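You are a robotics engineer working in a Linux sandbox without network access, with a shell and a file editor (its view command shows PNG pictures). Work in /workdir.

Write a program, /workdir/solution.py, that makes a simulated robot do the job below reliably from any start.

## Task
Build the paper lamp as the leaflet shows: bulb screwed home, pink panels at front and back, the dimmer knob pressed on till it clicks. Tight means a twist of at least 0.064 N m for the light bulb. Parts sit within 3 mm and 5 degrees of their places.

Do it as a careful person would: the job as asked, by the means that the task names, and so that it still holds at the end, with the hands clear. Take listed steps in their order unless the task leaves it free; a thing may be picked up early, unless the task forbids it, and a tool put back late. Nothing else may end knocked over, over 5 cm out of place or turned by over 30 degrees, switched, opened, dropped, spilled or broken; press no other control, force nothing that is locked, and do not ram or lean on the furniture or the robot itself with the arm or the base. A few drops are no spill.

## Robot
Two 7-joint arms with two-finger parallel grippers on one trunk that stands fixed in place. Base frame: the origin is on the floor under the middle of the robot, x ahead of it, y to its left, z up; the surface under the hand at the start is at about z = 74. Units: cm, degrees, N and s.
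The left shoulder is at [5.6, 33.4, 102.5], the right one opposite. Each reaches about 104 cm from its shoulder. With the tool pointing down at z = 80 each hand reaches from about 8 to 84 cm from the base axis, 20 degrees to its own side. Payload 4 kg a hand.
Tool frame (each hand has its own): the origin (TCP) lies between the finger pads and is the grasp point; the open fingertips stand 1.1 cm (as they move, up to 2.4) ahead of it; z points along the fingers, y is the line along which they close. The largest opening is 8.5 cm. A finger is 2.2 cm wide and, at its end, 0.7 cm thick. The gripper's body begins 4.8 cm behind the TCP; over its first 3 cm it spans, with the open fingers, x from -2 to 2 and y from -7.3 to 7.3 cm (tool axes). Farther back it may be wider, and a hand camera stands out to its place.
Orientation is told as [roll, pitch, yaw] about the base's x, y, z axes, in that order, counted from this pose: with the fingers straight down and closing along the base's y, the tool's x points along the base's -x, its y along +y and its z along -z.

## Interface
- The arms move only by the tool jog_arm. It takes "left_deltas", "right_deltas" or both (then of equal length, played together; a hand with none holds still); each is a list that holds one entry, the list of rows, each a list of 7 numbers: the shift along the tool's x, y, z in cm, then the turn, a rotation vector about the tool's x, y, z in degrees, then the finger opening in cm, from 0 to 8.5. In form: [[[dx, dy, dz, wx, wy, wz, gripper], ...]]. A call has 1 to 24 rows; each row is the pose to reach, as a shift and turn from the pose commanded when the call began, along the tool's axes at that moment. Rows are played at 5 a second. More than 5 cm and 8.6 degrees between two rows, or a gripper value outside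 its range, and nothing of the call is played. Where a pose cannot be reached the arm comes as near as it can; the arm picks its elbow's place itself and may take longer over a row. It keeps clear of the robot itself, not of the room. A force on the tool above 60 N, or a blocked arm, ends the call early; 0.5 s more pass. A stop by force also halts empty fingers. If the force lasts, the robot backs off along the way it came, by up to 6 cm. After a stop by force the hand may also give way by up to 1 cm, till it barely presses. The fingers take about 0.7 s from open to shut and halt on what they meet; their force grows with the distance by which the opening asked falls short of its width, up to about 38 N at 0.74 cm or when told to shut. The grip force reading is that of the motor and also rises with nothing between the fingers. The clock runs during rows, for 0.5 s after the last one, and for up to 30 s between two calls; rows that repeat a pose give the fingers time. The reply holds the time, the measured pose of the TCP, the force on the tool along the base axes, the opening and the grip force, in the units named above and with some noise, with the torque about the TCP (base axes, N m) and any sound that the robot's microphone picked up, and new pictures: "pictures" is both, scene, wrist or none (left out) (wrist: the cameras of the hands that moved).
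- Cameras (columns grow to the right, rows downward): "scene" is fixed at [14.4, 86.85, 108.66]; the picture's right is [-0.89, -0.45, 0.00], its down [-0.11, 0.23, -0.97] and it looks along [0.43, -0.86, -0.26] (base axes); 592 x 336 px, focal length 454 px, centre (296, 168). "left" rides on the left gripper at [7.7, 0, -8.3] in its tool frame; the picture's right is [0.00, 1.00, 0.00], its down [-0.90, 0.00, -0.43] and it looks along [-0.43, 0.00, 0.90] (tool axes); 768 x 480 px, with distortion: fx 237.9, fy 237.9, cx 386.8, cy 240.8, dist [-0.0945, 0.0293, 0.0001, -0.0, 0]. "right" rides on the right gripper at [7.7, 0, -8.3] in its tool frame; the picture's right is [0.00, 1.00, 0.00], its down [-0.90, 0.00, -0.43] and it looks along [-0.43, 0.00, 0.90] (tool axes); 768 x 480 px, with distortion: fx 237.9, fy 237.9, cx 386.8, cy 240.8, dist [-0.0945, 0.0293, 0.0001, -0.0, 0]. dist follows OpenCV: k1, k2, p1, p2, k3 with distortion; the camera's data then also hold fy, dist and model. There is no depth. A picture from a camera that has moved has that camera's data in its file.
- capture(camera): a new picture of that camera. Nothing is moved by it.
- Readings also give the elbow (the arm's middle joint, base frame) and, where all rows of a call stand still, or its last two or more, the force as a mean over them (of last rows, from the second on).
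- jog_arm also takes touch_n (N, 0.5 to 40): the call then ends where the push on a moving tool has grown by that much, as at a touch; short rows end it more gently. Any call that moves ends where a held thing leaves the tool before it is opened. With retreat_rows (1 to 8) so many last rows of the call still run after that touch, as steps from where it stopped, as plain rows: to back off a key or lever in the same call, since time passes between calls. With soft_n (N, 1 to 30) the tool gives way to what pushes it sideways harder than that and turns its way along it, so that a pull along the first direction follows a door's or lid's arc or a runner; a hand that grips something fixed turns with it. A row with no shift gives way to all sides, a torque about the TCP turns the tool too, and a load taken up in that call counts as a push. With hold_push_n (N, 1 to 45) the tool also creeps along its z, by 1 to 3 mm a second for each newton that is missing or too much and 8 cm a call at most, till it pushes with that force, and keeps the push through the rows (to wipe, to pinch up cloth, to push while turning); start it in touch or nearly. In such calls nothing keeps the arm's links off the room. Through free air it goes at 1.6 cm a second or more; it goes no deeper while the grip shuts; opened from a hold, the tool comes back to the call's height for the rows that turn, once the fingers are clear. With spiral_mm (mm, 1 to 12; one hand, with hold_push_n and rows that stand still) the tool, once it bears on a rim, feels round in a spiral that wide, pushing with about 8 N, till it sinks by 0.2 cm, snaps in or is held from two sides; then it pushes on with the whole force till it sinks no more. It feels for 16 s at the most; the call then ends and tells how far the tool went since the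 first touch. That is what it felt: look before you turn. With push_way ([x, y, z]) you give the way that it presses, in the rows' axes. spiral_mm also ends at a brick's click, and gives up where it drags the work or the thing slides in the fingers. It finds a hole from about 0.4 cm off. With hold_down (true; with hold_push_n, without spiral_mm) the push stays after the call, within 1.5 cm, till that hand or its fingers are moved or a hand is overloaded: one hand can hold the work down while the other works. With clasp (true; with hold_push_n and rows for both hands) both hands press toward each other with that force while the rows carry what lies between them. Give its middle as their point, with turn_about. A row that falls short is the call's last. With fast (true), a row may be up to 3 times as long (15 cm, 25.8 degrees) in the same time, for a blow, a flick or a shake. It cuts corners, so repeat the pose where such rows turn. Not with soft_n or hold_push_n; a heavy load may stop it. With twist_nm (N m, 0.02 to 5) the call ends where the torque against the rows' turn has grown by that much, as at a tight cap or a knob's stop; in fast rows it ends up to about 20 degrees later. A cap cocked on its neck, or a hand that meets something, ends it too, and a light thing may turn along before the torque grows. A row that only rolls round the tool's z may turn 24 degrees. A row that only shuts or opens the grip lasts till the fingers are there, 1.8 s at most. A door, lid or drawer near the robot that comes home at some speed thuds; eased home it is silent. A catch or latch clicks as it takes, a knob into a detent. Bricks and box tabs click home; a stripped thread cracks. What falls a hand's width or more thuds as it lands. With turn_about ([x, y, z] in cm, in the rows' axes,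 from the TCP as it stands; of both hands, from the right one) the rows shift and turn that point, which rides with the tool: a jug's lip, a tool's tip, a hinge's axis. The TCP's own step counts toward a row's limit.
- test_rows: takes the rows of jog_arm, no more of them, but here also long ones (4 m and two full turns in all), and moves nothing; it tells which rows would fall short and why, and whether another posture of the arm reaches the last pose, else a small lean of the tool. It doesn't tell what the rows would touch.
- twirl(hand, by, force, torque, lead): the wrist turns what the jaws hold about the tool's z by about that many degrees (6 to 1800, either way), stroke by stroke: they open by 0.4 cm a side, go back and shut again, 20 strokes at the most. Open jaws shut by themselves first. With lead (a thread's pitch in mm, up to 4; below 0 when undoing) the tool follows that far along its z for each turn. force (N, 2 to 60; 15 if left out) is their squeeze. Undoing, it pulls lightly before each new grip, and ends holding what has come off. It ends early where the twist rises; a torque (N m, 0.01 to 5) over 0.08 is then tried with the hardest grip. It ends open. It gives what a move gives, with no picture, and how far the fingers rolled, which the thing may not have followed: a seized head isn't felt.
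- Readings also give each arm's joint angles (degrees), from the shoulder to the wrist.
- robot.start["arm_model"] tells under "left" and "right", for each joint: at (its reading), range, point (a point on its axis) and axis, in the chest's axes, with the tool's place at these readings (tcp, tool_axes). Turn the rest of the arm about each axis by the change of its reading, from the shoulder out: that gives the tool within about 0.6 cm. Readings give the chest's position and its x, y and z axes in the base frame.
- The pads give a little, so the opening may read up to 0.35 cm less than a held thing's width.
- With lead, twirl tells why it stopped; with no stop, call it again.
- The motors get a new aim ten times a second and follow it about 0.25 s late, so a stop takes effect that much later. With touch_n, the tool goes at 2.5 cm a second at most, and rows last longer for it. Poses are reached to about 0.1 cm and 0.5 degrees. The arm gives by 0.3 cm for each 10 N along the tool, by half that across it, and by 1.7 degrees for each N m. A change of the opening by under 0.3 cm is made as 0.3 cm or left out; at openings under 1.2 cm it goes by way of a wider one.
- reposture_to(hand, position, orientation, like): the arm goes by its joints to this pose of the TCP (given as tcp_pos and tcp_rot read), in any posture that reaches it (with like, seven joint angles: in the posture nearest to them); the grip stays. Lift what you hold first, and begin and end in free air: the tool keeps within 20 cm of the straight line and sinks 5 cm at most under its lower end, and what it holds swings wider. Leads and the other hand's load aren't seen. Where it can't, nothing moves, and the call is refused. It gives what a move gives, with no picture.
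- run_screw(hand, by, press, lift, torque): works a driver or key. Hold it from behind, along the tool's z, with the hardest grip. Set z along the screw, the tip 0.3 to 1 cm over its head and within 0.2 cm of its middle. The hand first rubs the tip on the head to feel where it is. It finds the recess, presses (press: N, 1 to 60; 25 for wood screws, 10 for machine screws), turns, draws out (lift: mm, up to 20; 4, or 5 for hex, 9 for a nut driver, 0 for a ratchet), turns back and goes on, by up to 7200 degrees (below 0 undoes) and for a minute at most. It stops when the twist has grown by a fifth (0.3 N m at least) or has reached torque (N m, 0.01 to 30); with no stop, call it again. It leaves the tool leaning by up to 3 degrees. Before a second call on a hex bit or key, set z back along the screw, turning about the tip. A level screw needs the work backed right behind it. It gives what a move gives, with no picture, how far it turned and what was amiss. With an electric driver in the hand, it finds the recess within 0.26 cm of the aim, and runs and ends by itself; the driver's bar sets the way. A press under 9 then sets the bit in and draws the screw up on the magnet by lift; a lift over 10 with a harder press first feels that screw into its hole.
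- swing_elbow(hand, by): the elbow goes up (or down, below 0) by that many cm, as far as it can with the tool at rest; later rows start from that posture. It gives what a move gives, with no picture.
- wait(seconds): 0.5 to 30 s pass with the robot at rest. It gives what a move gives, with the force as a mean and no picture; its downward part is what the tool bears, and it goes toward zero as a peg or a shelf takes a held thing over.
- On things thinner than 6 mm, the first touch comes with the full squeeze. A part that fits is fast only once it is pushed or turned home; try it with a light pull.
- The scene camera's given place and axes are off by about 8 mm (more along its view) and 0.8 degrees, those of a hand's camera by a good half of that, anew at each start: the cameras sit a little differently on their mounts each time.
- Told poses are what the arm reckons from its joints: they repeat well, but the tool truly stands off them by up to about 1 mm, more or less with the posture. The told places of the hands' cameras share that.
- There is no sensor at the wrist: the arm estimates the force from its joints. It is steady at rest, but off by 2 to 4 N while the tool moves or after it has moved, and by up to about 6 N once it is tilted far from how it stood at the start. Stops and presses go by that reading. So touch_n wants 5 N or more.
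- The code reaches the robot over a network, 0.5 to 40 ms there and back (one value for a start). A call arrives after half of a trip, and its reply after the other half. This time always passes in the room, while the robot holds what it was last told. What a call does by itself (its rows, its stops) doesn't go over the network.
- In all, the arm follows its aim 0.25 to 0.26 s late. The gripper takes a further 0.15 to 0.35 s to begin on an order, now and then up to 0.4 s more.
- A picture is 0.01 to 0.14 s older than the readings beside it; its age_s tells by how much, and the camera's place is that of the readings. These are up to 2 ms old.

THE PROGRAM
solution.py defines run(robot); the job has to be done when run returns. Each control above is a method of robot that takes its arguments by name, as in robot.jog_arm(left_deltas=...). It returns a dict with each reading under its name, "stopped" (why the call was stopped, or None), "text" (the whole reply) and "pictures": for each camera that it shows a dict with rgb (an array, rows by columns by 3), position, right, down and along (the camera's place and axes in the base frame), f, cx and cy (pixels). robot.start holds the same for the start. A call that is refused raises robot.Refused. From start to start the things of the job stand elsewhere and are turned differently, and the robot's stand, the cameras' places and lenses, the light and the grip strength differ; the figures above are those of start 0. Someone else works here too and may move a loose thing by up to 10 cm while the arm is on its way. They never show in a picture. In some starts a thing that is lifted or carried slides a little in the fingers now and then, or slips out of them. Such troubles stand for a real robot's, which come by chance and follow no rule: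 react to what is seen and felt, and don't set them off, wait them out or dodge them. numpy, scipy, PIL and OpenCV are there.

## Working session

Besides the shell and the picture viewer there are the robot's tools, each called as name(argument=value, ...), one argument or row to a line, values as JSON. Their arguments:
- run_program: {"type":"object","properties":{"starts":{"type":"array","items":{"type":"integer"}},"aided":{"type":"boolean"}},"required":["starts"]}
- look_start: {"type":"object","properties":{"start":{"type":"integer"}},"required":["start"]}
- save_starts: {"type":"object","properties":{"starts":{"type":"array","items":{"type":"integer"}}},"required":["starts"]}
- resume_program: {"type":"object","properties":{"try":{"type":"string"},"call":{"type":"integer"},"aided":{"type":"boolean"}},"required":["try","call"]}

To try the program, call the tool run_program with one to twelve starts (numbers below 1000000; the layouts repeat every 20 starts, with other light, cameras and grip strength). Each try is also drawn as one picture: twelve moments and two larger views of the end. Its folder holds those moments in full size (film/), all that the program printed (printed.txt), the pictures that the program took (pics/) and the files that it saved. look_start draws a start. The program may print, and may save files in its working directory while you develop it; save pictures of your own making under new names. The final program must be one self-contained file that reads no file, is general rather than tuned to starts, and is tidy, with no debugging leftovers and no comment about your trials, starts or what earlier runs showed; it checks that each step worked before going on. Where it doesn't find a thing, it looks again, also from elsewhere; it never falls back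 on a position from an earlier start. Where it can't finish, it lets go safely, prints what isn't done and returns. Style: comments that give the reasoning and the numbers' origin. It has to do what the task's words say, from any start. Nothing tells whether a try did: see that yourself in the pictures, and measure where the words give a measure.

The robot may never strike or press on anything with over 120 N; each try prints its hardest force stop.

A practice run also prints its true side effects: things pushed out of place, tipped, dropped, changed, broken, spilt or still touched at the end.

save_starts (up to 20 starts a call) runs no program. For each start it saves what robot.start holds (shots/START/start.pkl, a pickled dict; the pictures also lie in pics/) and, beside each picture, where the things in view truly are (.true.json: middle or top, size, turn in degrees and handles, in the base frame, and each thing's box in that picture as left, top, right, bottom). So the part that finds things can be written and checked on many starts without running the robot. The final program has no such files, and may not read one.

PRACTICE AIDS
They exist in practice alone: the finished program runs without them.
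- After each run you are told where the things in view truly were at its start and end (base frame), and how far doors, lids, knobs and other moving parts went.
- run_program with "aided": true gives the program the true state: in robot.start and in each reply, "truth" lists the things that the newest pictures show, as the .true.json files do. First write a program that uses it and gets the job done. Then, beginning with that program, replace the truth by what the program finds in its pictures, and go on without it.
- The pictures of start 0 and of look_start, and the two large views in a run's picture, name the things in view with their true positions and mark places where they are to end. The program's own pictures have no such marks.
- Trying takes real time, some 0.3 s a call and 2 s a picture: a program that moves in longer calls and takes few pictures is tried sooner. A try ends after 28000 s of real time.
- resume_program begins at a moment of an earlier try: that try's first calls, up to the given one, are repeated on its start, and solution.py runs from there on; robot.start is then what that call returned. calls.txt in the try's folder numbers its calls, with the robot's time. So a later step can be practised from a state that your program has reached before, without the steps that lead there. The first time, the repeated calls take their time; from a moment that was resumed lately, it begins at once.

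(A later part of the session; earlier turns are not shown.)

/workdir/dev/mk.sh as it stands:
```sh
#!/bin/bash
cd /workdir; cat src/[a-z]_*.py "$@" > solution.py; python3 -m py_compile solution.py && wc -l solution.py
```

```bash
cd /workdir && sed -n 380,700p src/f_job.py
```

```text
                                       tilt * np.cross(UP, back)[:2], twist * hand.side]))
            views.append(hand.look())
        hand.line(raised(hand.pose, 14))
        hand.travel(hand.home)
        mount, plinth = hand.mount, self.plinth.pose

        def place(x):
            hand.mount = mount @ to_pose(x[:6])
            self.plinth.pose = plinth @ shift(*x[6:9]) @ turn(z=x[9])
            for view in views:
                view.pose = view.tool @ hand.mount

        support = align([(view, self.plinth) for view in views], place,
                        (0.5, 0.5, 1, 0.6, 0.6, 0.6, 1, 1, 0.2, 2), (16, 10, 6, 3, 2, 2), [])
        if support < 0.8:
            place(np.zeros(10))
        return views if support >= 0.8 else None

    def survey(self):
        """Calibrates the cameras and finds everything, the large things first."""
        for hand in self.hands[::-1]:
            hand.take_working_posture()
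        to_do, views = list(self.hands), []
        for _ in range(3):
            self.views = []
            self.find(self.plinth, spread=(1.5, 1.5, 0.5, 1, 1, 6))
            self.plinth.pose = levelled(self.plinth.pose)
            self.plinth.local[2, 3] = self.table + PLINTH_THICK
            while to_do and (taken := self.calibrate(to_do[0])):
                views.append(taken[2])
                to_do.pop(0)
            if not to_do:
                break
        else:
            raise Unfinished("the pictures of the plinth do not agree")
        self.table, self.views = self.plinth.pose[2, 3] - PLINTH_THICK, views
        for lookout in LOOKOUTS[:2]:
            self.look_from(lookout)
        leaflet = Thing("leaflet", LEAFLET)     # only in the way, so it need not be found
        if locate(leaflet, self.views, self.table, self.things + [leaflet]):
            self.things.append(leaflet)
        for post in self.posts:
            post.stands_true = True
        self.find(self.holder, self.posts)
        self.find(self.rack, self.panels)
        self.sort_panels()
        for part in (self.frame, self.lid, self.bulb, self.knob):
            self.find(part)

    def sort_panels(self):
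        """Puts the two white panels before the two pink ones. In the rack they hide each other,
        so it may take views from more sides."""
        for _ in range(3):
            shares = {panel: pinkness(panel, self.views, self.things) for panel in self.panels}
            self.panels.sort(key=shares.get)
            if shares[self.panels[2]] - shares[self.panels[1]] > 0.35:
                for panel, colour in zip(self.panels, ("white", "white", "pink", "pink")):
                    panel.name = f"{colour} panel"
                return
            self.look_around(self.rack.pose[:3, 3])
            confirm(self.rack, self.views, self.things)
        raise Unfinished("the panels' colours cannot be told apart")

    def look_around(self, point):
        """New views of a spot from five sides and from above. The hands stay over 20 cm from
        the table, since something there is not where it is taken to be."""
        self.views = []
        target = np.r_[point[:2], self.table + 5]
        for azimuth, tilts in ((180, [5]), *itertools.product(range(90, 271, 45), [(25, 40)])):
            options = []
            for hand, *aim in itertools.product(self.hands, tilts, (34, 39), range(0, 360, 45)):
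                pose = hand.aiming(target, azimuth, *aim)
                if hand.strain(pose) < 5 and hand.gaps([pose]).min() > 3:
                    options.append((hand.strain(pose) - aim[0] / 10, hand, pose))
            for _, hand, pose in sorted(options, key=lambda option: option[0]):
                if hand.travel(pose):
                    hand.grip(8.5)
                    self.views.append(hand.look())
                    break

    def watch(self, hand, part, poses, elsewhere=False):
        """Sends the other hand to where its camera sees the part and the lamp well, clear of the
        poses that the hand will take. It looks along the fingers' closing direction, since a part
        can only slip across that; with `elsewhere`, from another side than it does now."""
        watcher, target = hand.other, part.pose[:3, 3]
        taken = elsewhere * watcher.pose[:3, 2]
        watcher.grip(8.5)
        options = []
        for aim in itertools.product(range(60, 301, 20), (35, 50, 62), (25, 33), range(0, 360, 60)):
            pose = watcher.aiming(target, *aim)
            strain = watcher.strain(pose)
            if (strain < 3.5 and hand.gap_to_other([hand.pose, *poses], pose) > 5
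                    and watcher.gaps([pose]).min() > 2.5):
                view = watcher.imagine(pose, [hand.body(), watcher.body(pose)])
                options.append((0.4 * strain + aim[2] / 10 + 4 * (taken @ pose[:3, 2]) ** 2
                                - 2.5 * (hand.pose[:3, 1] @ pose[:3, 2]) ** 2
                                - 5 * view.in_sight(part, self.things)
                                - 2 * view.in_sight(self.plinth, self.things), pose))
        for _, pose in sorted(options, key=lambda option: option[0])[:15]:
            if watcher.travel(pose, push=False):
                break

    def view_lamp(self, hand):
        """Two new views, with the lamp placed by the hand's own and the other hung on the lamp.
        The top frame hides the lamp from the hand that holds it; then the other view is first
        hung on the frame, and helps to place the lamp."""
        own, side, things = hand.look(), hand.other.look(), self.things
        helps = (hand.held is self.frame
                 and fit([own], self.frame, things, FRAMES.play, hand.pose) > FOUND
                 and anchor(side, self.frame, things) > GLIMPSED)
        before = self.plinth.pose = levelled(self.plinth.pose)
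        spread = 0.5, 0.5, 0.1, 0.2, 0.2, 1
        if fit([own, side] if helps else [own], self.plinth, things, spread) < GLIMPSED:
            self.plinth.pose = before
            raise Setback("the plinth is not where it was")
        return [own, side] if anchor(side, self.plinth, things) > GLIMPSED else [own]

    def take_stock(self, part, slots=()):
        """After a setback: finds the part, and what stands about it, in new pictures. It may be
        in one of the slots near which it was last, or rest on the table, or lie anyhow."""
        things = self.things
        self.things = others = [thing for thing in things if thing is not part]
        self.look_around(part.pose[:3, 3])
        for thing in (self.plinth, self.holder, self.rack):
            in_sight = sum(view.in_sight(thing, others) > 0.4 for view in self.views)
            if in_sight > 1 and not confirm(thing, self.views, others):
                locate(thing, self.views, self.table, others)
        spot, may_rest = part.pose[:3, 3], part.shape in RESTS
        in_slots = [pose for slot in slots for pose in poses_in_slot(slot.pose)
                    if (slot.carrier or not may_rest) and norm(slot.pose[:2, 3] - spot[:2]) < 8]
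        # In an empty slot the neighbours' edges can lend a support of up to 0.5.
        self.search(part, lambda: (
            locate_among(in_slots, part, self.views, things, least=0.67)
            or may_rest and locate(part, self.views, self.table, things)
            or locate_among(filled_poses(part.shape, self.views, spot, self.table, others),
                            part, self.views, things)))
        self.things = things

    def lay_out(self, part, seat):
        """Moves a part that lies badly to a free place, turned so that it is easy to take to its
        seat. Gives the transfer there, planned, or None."""
        others = [thing for thing in self.things if thing is not part]
        outline = np.vstack([solid.points for solid in part.shape.solids])
        points = carry(part.pose, outline)
        lying = shift(*-points.mean(0)[:2], self.table - points[:, 2].min()) @ part.pose

        def crowding(spot):
            middle = np.r_[spot, self.table + 1]
            room = min(thing.shape.gap(carry(inv(thing.pose), middle)) for thing in others)
            return norm(middle - self.plinth.pose[:3, 3]) / 10 - min(room, part.shape.radius + 7)

        spots = []
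        for spot in sorted(itertools.product(range(37, 62, 3), range(-45, 46, 3)), key=crowding):
            if len(spots) < 5 and all(norm(np.subtract(spot, other)) > 8 for other in spots):
                spots.append(spot)
        stand_in, places = copy.copy(part), []
        self.things = others
        for spot, turned in itertools.product(spots, every(45)):
            stand_in.carrier, stand_in.local = None, shift(*spot) @ turned @ lying
            if min(thing.shape.gap(carry(inv(thing.pose) @ stand_in.pose, outline)).min()
                   for thing in others) > 2:
                for there in Transfer(self, part, stand_in.pose).options()[:1]:
                    for onward in Transfer(self, stand_in, seat, self.plinth).options()[:1]:
                        places.append((onward[0] + there[0] / 2, stand_in.pose))
        self.things = others + [part]
        for _, place in sorted(places, key=lambda entry: entry[0])[:8]:
            transfer = Transfer(self, part, place)
            if transfer.plan():
                return transfer
        return None

    def mount(self, part, seat):
        """Sets a part into its seat. One that no hand can take there as it lies is first laid
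        out anew, and so is the bulb, once, if the arm would be near its limits."""
        most_effort = 5.5 if part.kind is BULBS else np.inf
        for _ in range(6):
            for hand in self.hands:
                hand.unwind()
            transfer = Transfer(self, part, seat, self.plinth)
            try:
                if transfer.plan(most_effort):
                    transfer.pick()
                    transfer.insert()
                    transfer.release()
                    transfer.check()
                    return
                most_effort, reason = np.inf, f"neither hand has a clear way with the {part.name}"
                if not part.carrier and (aside := self.lay_out(part, seat)):
                    transfer = aside
                    transfer.pick()
                    transfer.set_down(transfer.place.pose)
                    self.take_stock(part)
            except Setback as setback:
                reason = str(setback)
                print(f"Setback: {reason}.")
                transfer.back_off()
                self.take_stock(part, (transfer.place, transfer.origin))
                if transfer.place.carrier and transfer.is_seated():
                    return
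        raise Unfinished(reason)

    def go_over(self, part, height, level, opening):
        """Takes a hand, fingers down, to a height above a level over a part's seat, and measures
        the lamp from there. Gives the hand, and the tool's pose at that level."""
        def pose(yaw):
            return tool_pose(carry(self.plinth.pose, part.local[:3, 3]) + level * UP, yaw=yaw)

        def effort(option):
            hand, yaw = option
            room = hand.gaps([pose(yaw)], opening, [self.bulb, self.knob]).min()
            way = norm(hand.swing - hand.swing_at(pose(yaw)))
            return hand.strain(pose(yaw)) + 3 * max(0, 2 - room) + way / 200

        for hand in self.hands:
            hand.unwind()
        for hand, yaw in sorted(itertools.product(self.hands, range(0, 360, 30)), key=effort)[:12]:
            hand.grip(opening)
            if hand.travel(raised(pose(yaw), height)):
                self.watch(hand, part, [pose(yaw) @ turned for turned in every(45)])
                self.view_lamp(hand)
                hand.settle(raised(pose(yaw), height))
                return hand, pose(yaw)
        raise Setback(f"neither hand gets over the {part.name}")

    def screw_bulb(self):
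        """Turns the bulb until it is tight, and measures that it has gone down its thread."""
        hand, goal = self.go_over(self.bulb, 5, 0.65, 5.5)
        if not hand.lower(5, 0.5, 8):
            hand.line(raised(hand.pose, 5), 1.5)
            raise Setback("the hand met something over the bulb")
        hand.settle(goal)
        # The thread takes about three turns of 2.6 mm. 0.08 N m is a quarter over the twist
        # asked for, and the most that the robot tries without its hardest grip on the glass.
        tight = any("twist" in (self.do("twirl", hand=hand.name, by=720, force=15, torque=0.08,
                                        lead=2.6)["stopped"] or "") for _ in range(3))
        hand.grip(5.5)
        hand.line(raised(hand.pose, 5), 1.5)
        self.bulb.local = shift(z=BULB_HOME)
        support = fit(self.view_lamp(hand), self.bulb, self.things, (0.2, 0.2, 0.5, 2, 2, 0))
        height = self.bulb.local[2, 3]
        self.bulb.local = shift(z=np.clip(height, BULB_HOME, BULB_LOOSE))
        if not tight or support < GLIMPSED or height > BULB_HOME + 0.3:
            raise Setback("the bulb is not screwed home")

    def press_knob(self):
        """Pushes the knob down with the shut fingers until its click is heard."""
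        hand, _ = self.go_over(self.knob, 1.5, KNOB_HIGH + fingertip(0), 0)
        hand.lower(2.2, 0.2, 6)
        # Each step adds about 4 N; the task names 45 N at most, and the arm stops at 60 N.
        for _ in range(20):
            if "snap" in self.heard or norm(hand.reading("force")) > 53:
                break
            hand.line(raised(hand.pose, -0.2))
        hand.line(raised(hand.pose, 6), 1.0)
        if "snap" not in self.heard:
            raise Setback("the knob has not clicked")

    def persist(self, step):
        """Tries a step on the lamp up to three times, with a new look at the plinth in between."""
        for _ in range(3):
            try:
                return step()
            except Setback as setback:
                reason = str(setback)
                print(f"Setback: {reason}.")
                self.look_around(self.plinth.pose[:3, 3])
                if not confirm(self.plinth, self.views, self.things):
                    self.find(self.plinth)
        raise Unfinished(reason)

    def build(self):
        """Works through the leaflet, and yields the name of each step once it is done."""
        self.survey()
        self.mount(self.bulb, shift(z=BULB_LOOSE))
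        self.persist(self.screw_bulb)
        yield "bulb"
        self.heard = ""
        self.mount(self.knob, shift(SHAFT_X, 0, 0.15))
        self.persist(self.press_knob)
        yield "knob"
        # The post nearest to the lamp goes first, so that the others are not in its way.
        posts = sorted(self.posts, key=lambda post: norm((post.pose - self.plinth.pose)[:2, 3]))
        for post, (a, b) in zip(posts, CORNERS):
            self.mount(post, shift(a * POST_PITCH, b * POST_PITCH))
        yield "posts"
        for panel, y in zip(self.panels[:2], (POST_PITCH, -POST_PITCH)):
            self.mount(panel, shift(0, y))
        yield "white panels"
        for panel, x in zip(self.panels[2:], (POST_PITCH, -POST_PITCH)):
            self.mount(panel, shift(x) @ turn(z=90))
        yield "pink panels"
        self.mount(self.frame, shift(z=POST_BODY))
        yield "top frame"
        self.mount(self.lid, shift(z=POST_BODY + FRAME_THICK))
        yield "lid"

    def withdraw(self):
        """Takes both hands away from the work; what one still holds is set down first."""
        for hand in self.hands:
            with contextlib.suppress(Setback, self.robot.Refused):
                if hand.held:
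                    hand.lower(hand.pose[2, 3] - self.table, 0.3, 5)
                    hand.let_loose()
                    hand.grip(hand.reading("opening") + 1.5)
                if not hand.travel(hand.home):
                    hand.take_working_posture()


def run(robot):
    bench = Bench(robot)
    to_do = ["bulb", "knob", "posts", "white panels", "pink panels", "top frame", "lid"]
    try:
        for step in bench.build():
            to_do.remove(step)
        print("The lamp is built.")
    except (Unfinished, robot.Refused) as reason:
        print(f"Stopped: {reason}. Not done: {', '.join(to_do)}.")
    bench.withdraw()
```

```bash
cd /workdir && cat dev/wrap.py dev/dbg.py tmp/v.py tmp/v2.py dev/lg.sh dev/ed.py dev/pk.py; ls runs | tail -30
```

```text
# ---- development logging (not part of the final file)
import pickle as _pickle, time as _time, traceback as _tb
np.set_printoptions(precision=2, suppress=True, linewidth=200)
_LOG = []
_T0 = _time.process_time()
_OUT = []
_print = print


def print(*a):
    _OUT.append(' '.join(str(x) for x in a))


_run = run
_look = Hand.look
_B = []


def _logged_look(self):
    view = _look(self)
    b = self.bench
    _LOG.append(dict(arm=self.name, jpg=cv2.imencode('.png', view.rgb.astype(np.uint8))[1], lens=view.lens, tool=view.tool, mount=self.mount,
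                     hands=[(h.pose, h.reading('opening')) for h in b.hands], t=b.state['time_s'], call=b.robot.n, truth=b.robot.truth,
                     things=[(t.name, [k for k, v in globals().items() if v is t.shape][0], t.pose, t.carrier.name if t.carrier else None) for t in b.things]))
    view.index = len(_LOG) - 1
    print('   look', view.index, self.name, 'call', b.robot.n, 't', b.state['time_s'], self.swing.round(1), 'q', np.round(self.reading('joint angles')).astype(int), self.wrist_angles(self.pose).round(), 'elbow', round(self.reading('elbow')[2]))
    return view


Hand.look = _logged_look


_S = [0, 0]
_fit, _fit_from, _anchor, _align = fit, fit_from, anchor, align


def fit(*a, **k):
    _S[0] = _fit(*a, **k)
    return _S[0]


def fit_from(*a, **k):
    _S[0] = _fit_from(*a, **k)
    return _S[0]


def align(*a, **k):
    _S[1] = _align(*a, **k)
    return _S[1]


def _trace(cls, name, before=None, after=None):
    inner = getattr(cls, name) if cls else globals()[name]

    def outer(*a, **k):
        memo = before(*a) if before else None
        try:
            result = inner(*a, **k)
        except Setback:
            print('  ! in', name, 'support %.2f' % _S[0])
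            raise
        if after:
            after(result, memo, *a)
        return result
    setattr(cls, name, outer) if cls else globals().__setitem__(name, outer)


def _seen(t):
    s = t.part.carrier if t.kind in (POSTS, PANELS) else t.part
    return s and s.pose


def _truth(b, part):
    key = part.name.split()[-1]
    seen = {(tuple(x['centre']), x['yaw'], x['tilt']) for l in _LOG[-6:] for x in l['truth'] or () if key in x['name'] and 'holder' not in x['name']}
    c = carry(part.pose, part.shape.middle)
    return sorted(seen, key=lambda x: norm(x[0] - c))[:1]


_trace(Bench, 'find', after=lambda r, m, b, t, *a: print('found', t.name, to_six(t.pose)))
_trace(Bench, 'calibrate', lambda b, h: h.mount, lambda r, m, b, h: print('calibrated', h.name, '%.2f' % _S[1], to_six(inv(m) @ h.mount), to_six(b.plinth.pose)))
_trace(Bench, 'sort_panels', after=lambda r, m, b: print('pink', np.array([pinkness(p, b.views, b.things) for p in b.panels])))
_trace(Bench, 'mount', lambda b, p, s: print('==', p.name))
_trace(Bench, 'lay_out', lambda b, p, s: print('  lay out', p.name))
_trace(Hand, 'take_working_posture', lambda h: print('  posture', h.name, np.round(h.reading('joint angles'))))
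_trace(Bench, 'take_stock', after=lambda r, m, b, p, *a: print('  stock', p.name, '%.2f' % _S[0], carry(p.pose, p.shape.middle), 'lean %.0f' % lean(p.pose), 'views', len(b.views), _truth(b, p)))
_trace(None, 'locate_among', after=lambda r, m, *a: print('  among', r, '%.2f' % _S[0]))
_trace(Bench, 'view_lamp', after=lambda r, m, b, h: print('  lamp %.2f %.2f' % tuple(_S), to_six(b.plinth.pose)))
_trace(Bench, 'screw_bulb', after=lambda r, m, b: print('  bulb home %.2f' % _S[0], to_six(b.bulb.local)))
_trace(Bench, 'press_knob', after=lambda r, m, b: print('  press', b.heard))
_trace(Transfer, 'plan', after=lambda r, m, t, *a: print('  plan', *((t.hand.name, t.hand.swing_at(t.part.pose @ t.grasp), t.hand.swing_at(t.place.pose @ t.grasp), 'grasp', to_six(t.grasp).round(1)) if r else ('NONE', len(t.options())))))
_trace(Transfer, 'look_at_part', _seen, lambda r, m, t: m is None or print('  near %.2f' % _S[0], to_six(inv(m) @ _seen(t))))
_trace(Transfer, 'gauge', lambda t: t.part.local, lambda r, m, t: print('  gauge %.2f' % _S[0], to_six(t.part.local @ inv(m)), 'off', to_six(inv(t.place.pose) @ t.part.pose)))
_trace(Transfer, 'sink', lambda t: print('  peck', to_six(inv(t.place.pose) @ t.part.pose), t.hand.reading('force')), lambda r, m, t: print('    sunk', r, '%.2f' % t.height(), t.hand.reading('force')))
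_trace(Transfer, 'is_seated', lambda t: print('  check %.2f' % _S[0], to_six(inv(t.place.pose) @ t.part.pose)))
_trace(Transfer, 'set_down', lambda t, p: print('  set down', to_six(p)))


class _Proxy:
    def __init__(self, robot):
        self.r, self.start, self.Refused, self.n, self.truth = robot, robot.start, robot.Refused, 0, None

    def __getattr__(self, name):
        def call(**k):
            try:
                o = getattr(self.r, name)(**k)
            except self.r.Refused as e:
                print('   REFUSED', name, str(e)[:300])
                raise
            finally:
                self.n += 1
            if o.get('truth'):
                self.truth = o['truth']
            if name == 'test_rows':
                if any('fall short' in x for x in o):
                    print('   short:', o['text'][:260])
            elif name != 'capture':
                extra = [l[:160] for l in o['text'].split('\n') if not l.startswith(('left_', 'right_', 'chest', 'time_s', 'truth', 'stops so far')) and l.strip() and 'joints allow' not in l]
                if extra:
                    print('   [%d %.0fs %s]' % (self.n, o['time_s'], name), extra)
                    if 'left the tool' in o['text']:
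                        print('   AT', o['left_tcp_pos'], o['left_opening'], o['right_tcp_pos'], o['right_opening'])
            return o
        return call


def run(robot):
    t0, c0 = _time.time(), _time.process_time()
    proxy = _Proxy(robot)
    try:
        _run(proxy)
    except Exception:
        print(_tb.format_exc())
    print('calls', proxy.n, 'pictures', len(_LOG), 'real', round(_time.time() - t0), 'cpu', round(_time.process_time() - c0))
    open('debug.txt', 'w').write('\n'.join(_OUT) + '\n')
    _print('\n'.join(l[:200] for l in [l for l in _OUT if l.startswith('Setback')] + _OUT[-2:]))
    for i in range(0, len(_LOG), 40):
        _pickle.dump(_LOG[i:i + 40], open('log%02d.pkl' % (i // 40), 'wb'))
import sys,pickle,glob,os
src=''.join(open(f).read() for f in sorted(glob.glob('/workdir/src/[a-z]_*.py')))
exec(compile(src,'lib','exec'))
np.set_printoptions(precision=2,suppress=True,linewidth=200)
def loadlog(n): return pickle.load(open(sorted(glob.glob('/workdir/runs/%03d_*'%n))[0]+'/log.pkl','rb'))
MOUNT0={'right':to_pose([7.782,0.036,-8.304,-20.32,-19.898,88.581]),'left':to_pose([7.965,0.49,-8.278,-20.879,-19.613,88.282])}
def oldview(l):
    t=tool_pose(l['p'],*l['rot']);return View(l['pic'],t,MOUNT0[l['arm']],[Thing('hand',hand_shape(float(l['g'])),t)])
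def draw(view,things,others=(),crop=None,zoom=2,hand=False,reach=2):
    im=cv2.resize(np.clip(255*(view.rgb[...,::-1]/255)**.8,0,255).astype(np.uint8),None,fx=zoom,fy=zoom,interpolation=cv2.INTER_CUBIC)
    allp=[]
    def dot(p,c):
        for q in p:
            if abs(q).max()<5000: cv2.circle(im,(int((q[0]+.5)*zoom*16-8),int((q[1]+.5)*zoom*16-8)),16,c,-1,cv2.LINE_AA,4)
    for t in things:
        placed=inv(view.pose)@t.pose
        pts,_,out,_,_=t.shape.edges(inv(placed)[:3,3]);oth=[o for o in list(others)+list(things) if o is not t]
        ok=view.shows(carry(t.pose,pts+.06*out),oth);p=view.pixels(carry(placed,pts[ok]));dot(p,(0,0,255));allp.append(p)
        if reach: dot(view.match(t.shape,placed,reach,oth)[1],(0,255,255))
    if hand:
        for h in view.hands:
            for s in h.shape.solids:
                s2=Solid(s.corners,.15);P=carry(inv(view.pose)@h.pose,s2.points);dot(view.pixels(P[P[:,2]>1]),(255,255,0))
    if crop:
        p=np.vstack(allp);c=((p.min(0)+p.max(0))/2*zoom).astype(int) if len(p) else np.array([384,240])*zoom
        w,h=crop;x0=int(np.clip(c[0]-w//2,0,im.shape[1]-w));y0=int(np.clip(c[1]-h//2,0,im.shape[0]-h));im=im[y0:y0+h,x0:x0+w]
    return im[::-1,::-1].copy()
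def sheet(ims,cols,f='/workdir/tmp/a.png'):
    ims=list(ims)
    while len(ims)%cols: ims.append(ims[0]*0)
    cv2.imwrite(f,np.vstack([np.hstack(ims[i:i+cols]) for i in range(0,len(ims),cols)]))
def load(name): return [l for f in sorted(glob.glob('/workdir/runs/%s/log*.pkl'%name)) for l in pickle.load(open(f,'rb'))]
def lview(l,mount=None):
    f,cx,cy,dist=l['lens']
    pic=dict(f=f,cx=cx,cy=cy,dist=dist,rgb=cv2.imdecode(l['jpg'],1))
    return View(pic,l['tool'],l['mount'] if mount is None else mount,[Thing('hand',hand_shape(min(8.5,g)),p) for p,g in l['hands']])
def lthings(l): return [Thing(n,globals()[s],p) for n,s,p,c in l["things"]]
def draw(view,things,others=(),crop=None,zoom=2,hand=False,reach=2,label=''):
    im=cv2.resize(np.clip(255*(view.rgb[...,::-1]/255)**.8,0,255).astype(np.uint8),None,fx=zoom,fy=zoom,interpolation=cv2.INTER_CUBIC)
    allp=[np.zeros((0,2))]
    def dot(p,c):
        for q in p:
            if abs(q).max()<5000: cv2.circle(im,(int((q[0]+.5)*zoom*16-8),int((q[1]+.5)*zoom*16-8)),16 if zoom>1 else 8,c,-1,cv2.LINE_AA,4)
    for t in things:
        oth=list(others)+[x for x in things if x not in others]
        p=view.pixels(carry(inv(view.pose)@t.pose,view.expects(t,oth)[0]));dot(p,(0,0,255));allp.append(p)
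        if reach:
            m=view.match(t,reach,oth);dot(m[1][m[3]],(0,255,255));dot(m[1][~m[3]],(255,128,0))
    if hand:
        for h in view.hands:
            for s in h.shape.solids:
                s2=Solid(s.corners,.15);P=carry(inv(view.pose)@h.pose,s2.points);dot(view.pixels(P[P[:,2]>1]),(255,255,0))
    if crop:
        p=np.vstack(allp);c=((p.min(0)+p.max(0))/2*zoom).astype(int) if len(p) else np.array([384,240])*zoom
        w,h=crop;x0=int(np.clip(c[0]-w//2,0,im.shape[1]-w));y0=int(np.clip(c[1]-h//2,0,im.shape[0]-h));im=im[y0:y0+h,x0:x0+w]
    im=im[::-1,::-1].copy()
    cv2.putText(im,str(label),(4,16),0,.55,(255,255,255),2);cv2.putText(im,str(label),(4,16),0,.55,(0,0,0),1)
    return im
def topview(things,f='/workdir/tmp/a.png',extra=()):
    im=np.full((520,900,3),255,np.uint8)
    px=lambda P:np.c_[450-P[:,1]*8,520-(P[:,0]-22)*8].astype(np.int32)
    for t in things:
        for s in t.shape.solids: cv2.polylines(im,[cv2.convexHull(px(carry(t.pose,s.corners)))],True,(0,0,0))
    for P in extra:
        for x,y,z,r in P: cv2.circle(im,tuple(map(int,px(np.array([[x,y]]))[0])),int(r*8),(0,0,255))
    return im
exec(open('/workdir/dev/dbg.py').read())
FULL=Shape(BULB.solids,(),("white","white"))
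def show(view,b,pl,zoom,label):
    im=cv2.resize(np.clip(255*(view.rgb[...,::-1]/255)**.7,0,255).astype(np.uint8),None,fx=zoom,fy=zoom,interpolation=cv2.INTER_CUBIC)
    for t,c in ((Thing('b',FULL,b.pose),(0,0,255)),(pl,(255,0,0))):
        p=view.pixels(carry(inv(view.pose)@t.pose,view.expects(t,[b] if t is pl else [])[0]))
        for q in p: cv2.circle(im,(int((q[0]+.5)*zoom*16-8),int((q[1]+.5)*zoom*16-8)),20,c,-1,cv2.LINE_AA,4)
    c=(view.pixels(carry(inv(view.pose)@b.pose,(0,0,-2.8)))*zoom).astype(int)
    im=cv2.getRectSubPix(im,(500,500),tuple(map(float,c)))[::-1,::-1].copy()
    cv2.putText(im,str(label),(4,16),0,.55,(255,255,255),2)
    return im
ims=[]
for name in sys.argv[1:]:
    L=load(name)
    idx=[i for i,l in enumerate(L) if any(n=='bulb' and c==l['arm'] for n,s,p,c in l['things'])]
    i=idx[2]
    l=L[i];own=lview(l);sides=[lview(L[i+1]),lview(L[i+3])];T=lthings(l)
    pl=[t for t in T if t.name=='plinth'][0];b=[t for t in T if t.name=='bulb'][0]
    fit([own],pl,T,(0.5,0.5,0.1,0.2,0.2,1))
    for s in sides: anchor(s,pl,T)
    fit([own]+sides,b,T,BULBS.play,own.tool)
    print(name,to_six(inv(pl.pose)@b.pose),carry(inv(pl.pose)@b.pose,(0,0,-BULB_TIP)),(inv(own.tool)@b.pose)[:3,3])
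    ims+=[show(own,b,pl,4,i),show(sides[0],b,pl,7,i+1),show(sides[1],b,pl,7,i+3)]
sheet(ims,3)
exec(open('/workdir/tmp/v.py').read().split("ims=[]")[0])
ims=[]
for name in sys.argv[1:]:
    L=load(name)
    idx=[i for i,l in enumerate(L) if any(n=='bulb' and c==l['arm'] for n,s,p,c in l['things'])]
    for i in idx[::2]:
        l=L[i];own=lview(l);sides=[lview(L[i+1]),lview(L[i+3])];T=lthings(l)
        pl=[t for t in T if t.name=='plinth'][0];b=[t for t in T if t.name=='bulb'][0]
        fit([own],pl,T,(0.5,0.5,0.1,0.2,0.2,1))
        for s in sides: anchor(s,pl,T)
        fit([own]+sides,b,T,BULBS.play,own.tool)
        tr={x['name']:x for k in range(4) for x in L[i+k]['truth']}
        print(i,'est mid',carry(inv(pl.pose)@b.pose,BULB.middle),'tip',carry(inv(pl.pose)@b.pose,(0,0,-BULB_TIP)),'true',np.array(tr['light bulb']['centre'])-tr['lamp plinth']['centre']-(2,0,0.4),tr['light bulb']['tilt'],tr['lamp plinth']['centre'])
        if i==idx[-2]: ims+=[show(own,b,pl,4,i),show(sides[0],b,pl,7,i+1),show(sides[1],b,pl,7,i+3)]
sheet(ims,3)
print(tr['light bulb'])
#!/bin/bash
# compact log: lg.sh RUN_DIR [from-pattern]
sed -e 's/  */ /g' -e 's/\[ /[/g' -e 's/ \]/]/g' -e "s/stopped in row \([0-9]*\) ([a-z]* hand): the force on the tool changed by.*/touch \1/" /workdir/runs/$1/debug.txt | grep -v -e "touch [0-9]*$" -e "\['stops so far: [0-9]*'\]" | cut -c1-${W:-150}
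def sub(f,a,b):
    f='/workdir/src/'+f if '/' not in f else f
    s=open(f).read(); assert s.count(a)==1,(f,s.count(a),a); open(f,'w').write(s.replace(a,b))
def between(f,a,z,b):
    f='/workdir/src/'+f if '/' not in f else f
    s=open(f).read(); assert s.count(a)==1,(f,s.count(a),a); i=s.index(a); j=s.index(z,i+1) if z else len(s); open(f,'w').write(s[:i]+b+s[j:])
import re,glob,sys
for pat in sys.argv[1:]:
  for d in sorted(glob.glob('/workdir/runs/'+pat)):
    try: L=open(d+'/debug.txt').read().split('\n')
    except: continue
    out=[];cur=None
    for l in L:
        if l.startswith('=='): cur=l[3:];out.append('|'+{'white panel':'W','pink panel':'P','post':'p','top frame':'F','bulb':'B','knob':'K','lid':'L'}[cur])
        elif 'sunk' in l:
            w=l.split();out.append('+' if 'True' in w else '-')
        elif 'jog_arm]' in l and 'force on the tool' in l and cur and 'panel' in cur: out.append('t')
        elif l.startswith('Setback'): out.append('!')
    print(d.split('/')[-1],''.join(out))
021_start149
021_start150
021_start151
021_start152
021_start153
021_start154
021_start159
022_start143
022_start147
022_start160
022_start167
023_start143
023_start147
023_start160
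023_start167
024_start161
024_start164
024_start168
024_start175
024_start176
024_start177
024_start178
024_start180
024_start182
024_start183
024_start185
024_start187
025_start161
025_start168
025_start177
```

```bash
cd /workdir && dev/mk.sh && cp solution.py tmp/sol_v19.py && timeout 500 python3 tmp/v2.py 025_start168 025_start161 025_start177 2>&1 | cut -c1-260
```

```text
1744 solution.py
16 est mid [-0.14  0.06  7.43] tip [-0.08  0.04  4.23] true [-0.2  0.   7.4] 1 [45.9, 0.0, 76.2]
20 est mid [-0.   -0.04  5.56] tip [ 0.02 -0.03  2.36] true [ 0.  -0.1  5.5] 1 [45.9, 0.0, 76.2]
24 est mid [0.04 0.14 5.63] tip [0.03 0.27 2.43] true [0.  0.  5.6] 1 [45.9, 0.0, 76.2]
28 est mid [ 0.01 -0.01  5.63] tip [-0.02 -0.03  2.44] true [ 0.  -0.1  5.6] 3 [45.9, 0.0, 76.2]
32 est mid [-0.04  0.    5.6 ] tip [-0.06  0.01  2.41] true [ 0.  -0.1  5.6] 3 [45.9, 0.0, 76.2]
36 est mid [0.16 0.04 5.61] tip [0.18 0.11 2.41] true [ 0.2 -0.1  5.6] 3 [45.9, 0.0, 76.2]
40 est mid [-0.09 -0.02  5.66] tip [-0.1  -0.05  2.47] true [-0.1 -0.2  5.6] 4 [45.9, 0.0, 76.2]
44 est mid [ 0.14 -0.02  5.55] tip [ 0.13 -0.02  2.36] true [ 0.2 -0.2  5.5] 4 [45.9, 0.0, 76.2]
48 est mid [-0.19 -0.06  5.67] tip [-0.11 -0.17  2.47] true [-0.2 -0.2  5.6] 4 [45.9, 0.0, 76.2]
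52 est mid [ 0.34 -0.03  5.59] tip [ 0.35 -0.04  2.39] true [ 0.3 -0.1  5.5] 1 [45.9, 0.0, 76.2]
56 est mid [-0.25  0.13  5.7 ] tip [-0.19  0.31  2.51] true [-0.2  0.   5.6] 3 [45.9, 0.0, 76.2]
60 est mid [ 0.07 -0.06  5.66] tip [ 0.13 -0.14  2.46] true [ 0.1 -0.1  5.6] 4 [45.9, 0.0, 76.2]
64 est mid [-0.    0.08  5.56] tip [-0.01  0.15  2.37] true [0.  0.  5.5] 1 [45.9, 0.0, 76.2]
68 est mid [-0.03 -0.06  5.6 ] tip [-0.01 -0.14  2.41] true [ 0.  -0.1  5.5] 2 [45.9, 0.0, 76.2]
72 est mid [0.02 0.21 5.55] tip [-0.05  0.36  2.36] true [0.  0.1 5.5] 1 [45.9, 0.0, 76.2]
76 est mid [ 0.03 -0.11  5.56] tip [ 0.05 -0.06  2.37] true [ 0.  -0.3  5.5] 3 [45.9, 0.0, 76.2]
80 est mid [0.02 0.19 5.67] tip [-0.02  0.19  2.47] true [0.  0.1 5.6] 4 [45.9, 0.0, 76.2]
84 est mid [-0.01 -0.25  5.59] tip [ 0.02 -0.28  2.4 ] true [ 0.  -0.4  5.5] 4 [45.9, 0.0, 76.2]
88 est mid [-0.02  0.23  5.58] tip [-0.03  0.29  2.38] true [0.  0.1 5.5] 3 [45.9, 0.0, 76.2]
24 est mid [ 0.04 -0.    7.22] tip [0.14 0.02 4.02] true [ 0.1 -0.2  7.2] 5 [45.9, -5.0, 76.2]
28 est mid [0.03 0.03 5.52] tip [0.06 0.06 2.32] true [ 0.  -0.1  5.5] 4 [45.9, -5.0, 76.2]
32 est mid [-0.06 -0.    5.61] tip [-0.09 -0.04  2.41] true [-0.1 -0.1  5.5] 5 [45.9, -5.0, 76.2]
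36 est mid [0.15 0.02 5.62] tip [0.14 0.01 2.42] true [ 0.2 -0.1  5.6] 4 [45.9, -5.0, 76.2]
40 est mid [-0.08  0.03  5.64] tip [-0.1   0.02  2.44] true [-0.1 -0.1  5.6] 4 [45.9, -5.0, 76.2]
44 est mid [0.15 0.03 5.56] tip [0.2  0.05 2.36] true [ 0.2 -0.1  5.5] 4 [45.9, -5.0, 76.2]
48 est mid [-0.16  0.01  5.67] tip [-0.24 -0.04  2.47] true [-0.1 -0.1  5.6] 5 [45.9, -5.0, 76.2]
52 est mid [0.21 0.02 5.62] tip [0.23 0.07 2.42] true [ 0.2 -0.1  5.6] 4 [45.9, -5.0, 76.2]
56 est mid [-0.24  0.    5.61] tip [-0.24 -0.03  2.41] true [-0.2 -0.1  5.6] 5 [45.9, -5.0, 76.2]
60 est mid [0.28 0.03 5.58] tip [0.27 0.03 2.39] true [ 0.3 -0.1  5.5] 5 [45.9, -5.0, 76.2]
64 est mid [-0.26  0.01  5.56] tip [-0.25  0.03  2.36] true [-0.3 -0.1  5.5] 5 [45.9, -5.0, 76.2]
68 est mid [-0.07 -0.09  5.59] tip [-0.06 -0.11  2.39] true [-0.1 -0.2  5.5] 6 [45.9, -5.0, 76.2]
72 est mid [-0.02  0.13  5.3 ] tip [-0.04  0.07  2.11] true [0.  0.  5.2] 5 [45.9, -5.0, 76.2]
76 est mid [ 0.03 -0.06  5.57] tip [ 0.05 -0.07  2.37] true [ 0.  -0.2  5.5] 5 [45.9, -5.0, 76.2]
80 est mid [0.01 0.2  5.61] tip [-0.01  0.22  2.41] true [0.  0.1 5.5] 4 [45.9, -5.0, 76.2]
84 est mid [-0.03 -0.14  5.53] tip [-0.05 -0.19  2.34] true [ 0.  -0.3  5.5] 5 [45.9, -5.0, 76.2]
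88 est mid [-0.07  0.24  5.65] tip [-0.06  0.28  2.46] true [-0.1  0.1  5.6] 4 [45.9, -5.0, 76.2]
92 est mid [-0.04 -0.13  5.61] tip [-0.08 -0.14  2.41] true [ 0.  -0.3  5.6] 5 [45.9, -5.0, 76.2]
96 est mid [0.01 0.26 5.68] tip [-0.02  0.22  2.49] true [0.  0.1 5.6] 5 [45.9, -5.0, 76.2]
16 est mid [-0.2   0.09  7.3 ] tip [-0.17  0.24  4.1 ] true [-0.2  0.1  7.1] 1 [50.9, -10.0, 76.2]
20 est mid [-0.03  0.05  5.43] tip [-0.15  0.08  2.23] true [-0.1  0.   5.3] 2 [50.9, -10.0, 76.2]
24 est mid [-0.07  0.2   5.51] tip [-0.15  0.28  2.31] true [0.  0.1 5.5] 3 [50.9, -10.0, 76.2]
28 est mid [ 0.09 -0.1   5.6 ] tip [ 0.15 -0.19  2.41] true [ 0.1 -0.1  5.5] 5 [50.9, -10.0, 76.2]
32 est mid [-0.13  0.02  5.62] tip [-0.13  0.02  2.42] true [-0.2  0.   5.5] 4 [50.9, -10.0, 76.2]
36 est mid [0.07 0.13 5.57] tip [-0.05  0.19  2.37] true [0.  0.1 5.5] 2 [50.9, -10.0, 76.2]
40 est mid [-0.17  0.01  5.54] tip [-0.17  0.13  2.34] true [-0.2 -0.1  5.5] 3 [50.9, -10.0, 76.2]
44 est mid [0.24 0.01 5.53] tip [ 0.26 -0.1   2.34] true [0.2 0.  5.5] 5 [50.9, -10.0, 76.2]
48 est mid [-0.23 -0.05  5.36] tip [-0.13 -0.04  2.16] true [-0.2 -0.1  5.2] 4 [50.9, -10.0, 76.2]
52 est mid [0.25 0.13 5.5 ] tip [0.08 0.25 2.31] true [0.2 0.1 5.4] 2 [50.9, -10.0, 76.2]
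56 est mid [-0.28  0.01  5.52] tip [-0.2   0.07  2.33] true [-0.3 -0.1  5.5] 4 [50.9, -10.0, 76.2]
60 est mid [-0.01  0.12  5.6 ] tip [-0.11  0.22  2.41] true [0.  0.  5.5] 2 [50.9, -10.0, 76.2]
64 est mid [-0.09  0.13  5.6 ] tip [-0.14  0.18  2.41] true [-0.1  0.1  5.5] 3 [50.9, -10.1, 76.2]
68 est mid [-0.09  0.02  5.64] tip [-0.18  0.16  2.44] true [-0.1  0.   5.6] 1 [50.9, -10.1, 76.2]
72 est mid [-0.05  0.17  5.6 ] tip [-0.07  0.15  2.41] true [-0.1  0.1  5.5] 4 [50.9, -10.1, 76.2]
76 est mid [-0.07 -0.12  5.54] tip [-0.17 -0.09  2.34] true [-0.1 -0.1  5.5] 2 [50.9, -10.1, 76.2]
80 est mid [-0.04  0.18  5.64] tip [-0.09  0.15  2.44] true [-0.1  0.2  5.6] 4 [50.9, -10.1, 76.2]
84 est mid [-0.   -0.15  5.62] tip [-0.01 -0.1   2.42] true [ 0.  -0.2  5.6] 4 [50.9, -10.1, 76.2]
88 est mid [-0.01  0.34  5.67] tip [0.   0.26 2.48] true [0.  0.4 5.6] 5 [50.9, -10.1, 76.2]
{'name': 'light bulb', 'centre': [52.9, -9.7, 82.2], 'size': [3.5, 3.5, 6.4], 'yaw': 141.0, 'tilt': 5, 'foot_top_z': [78.8, 85.6]}
```

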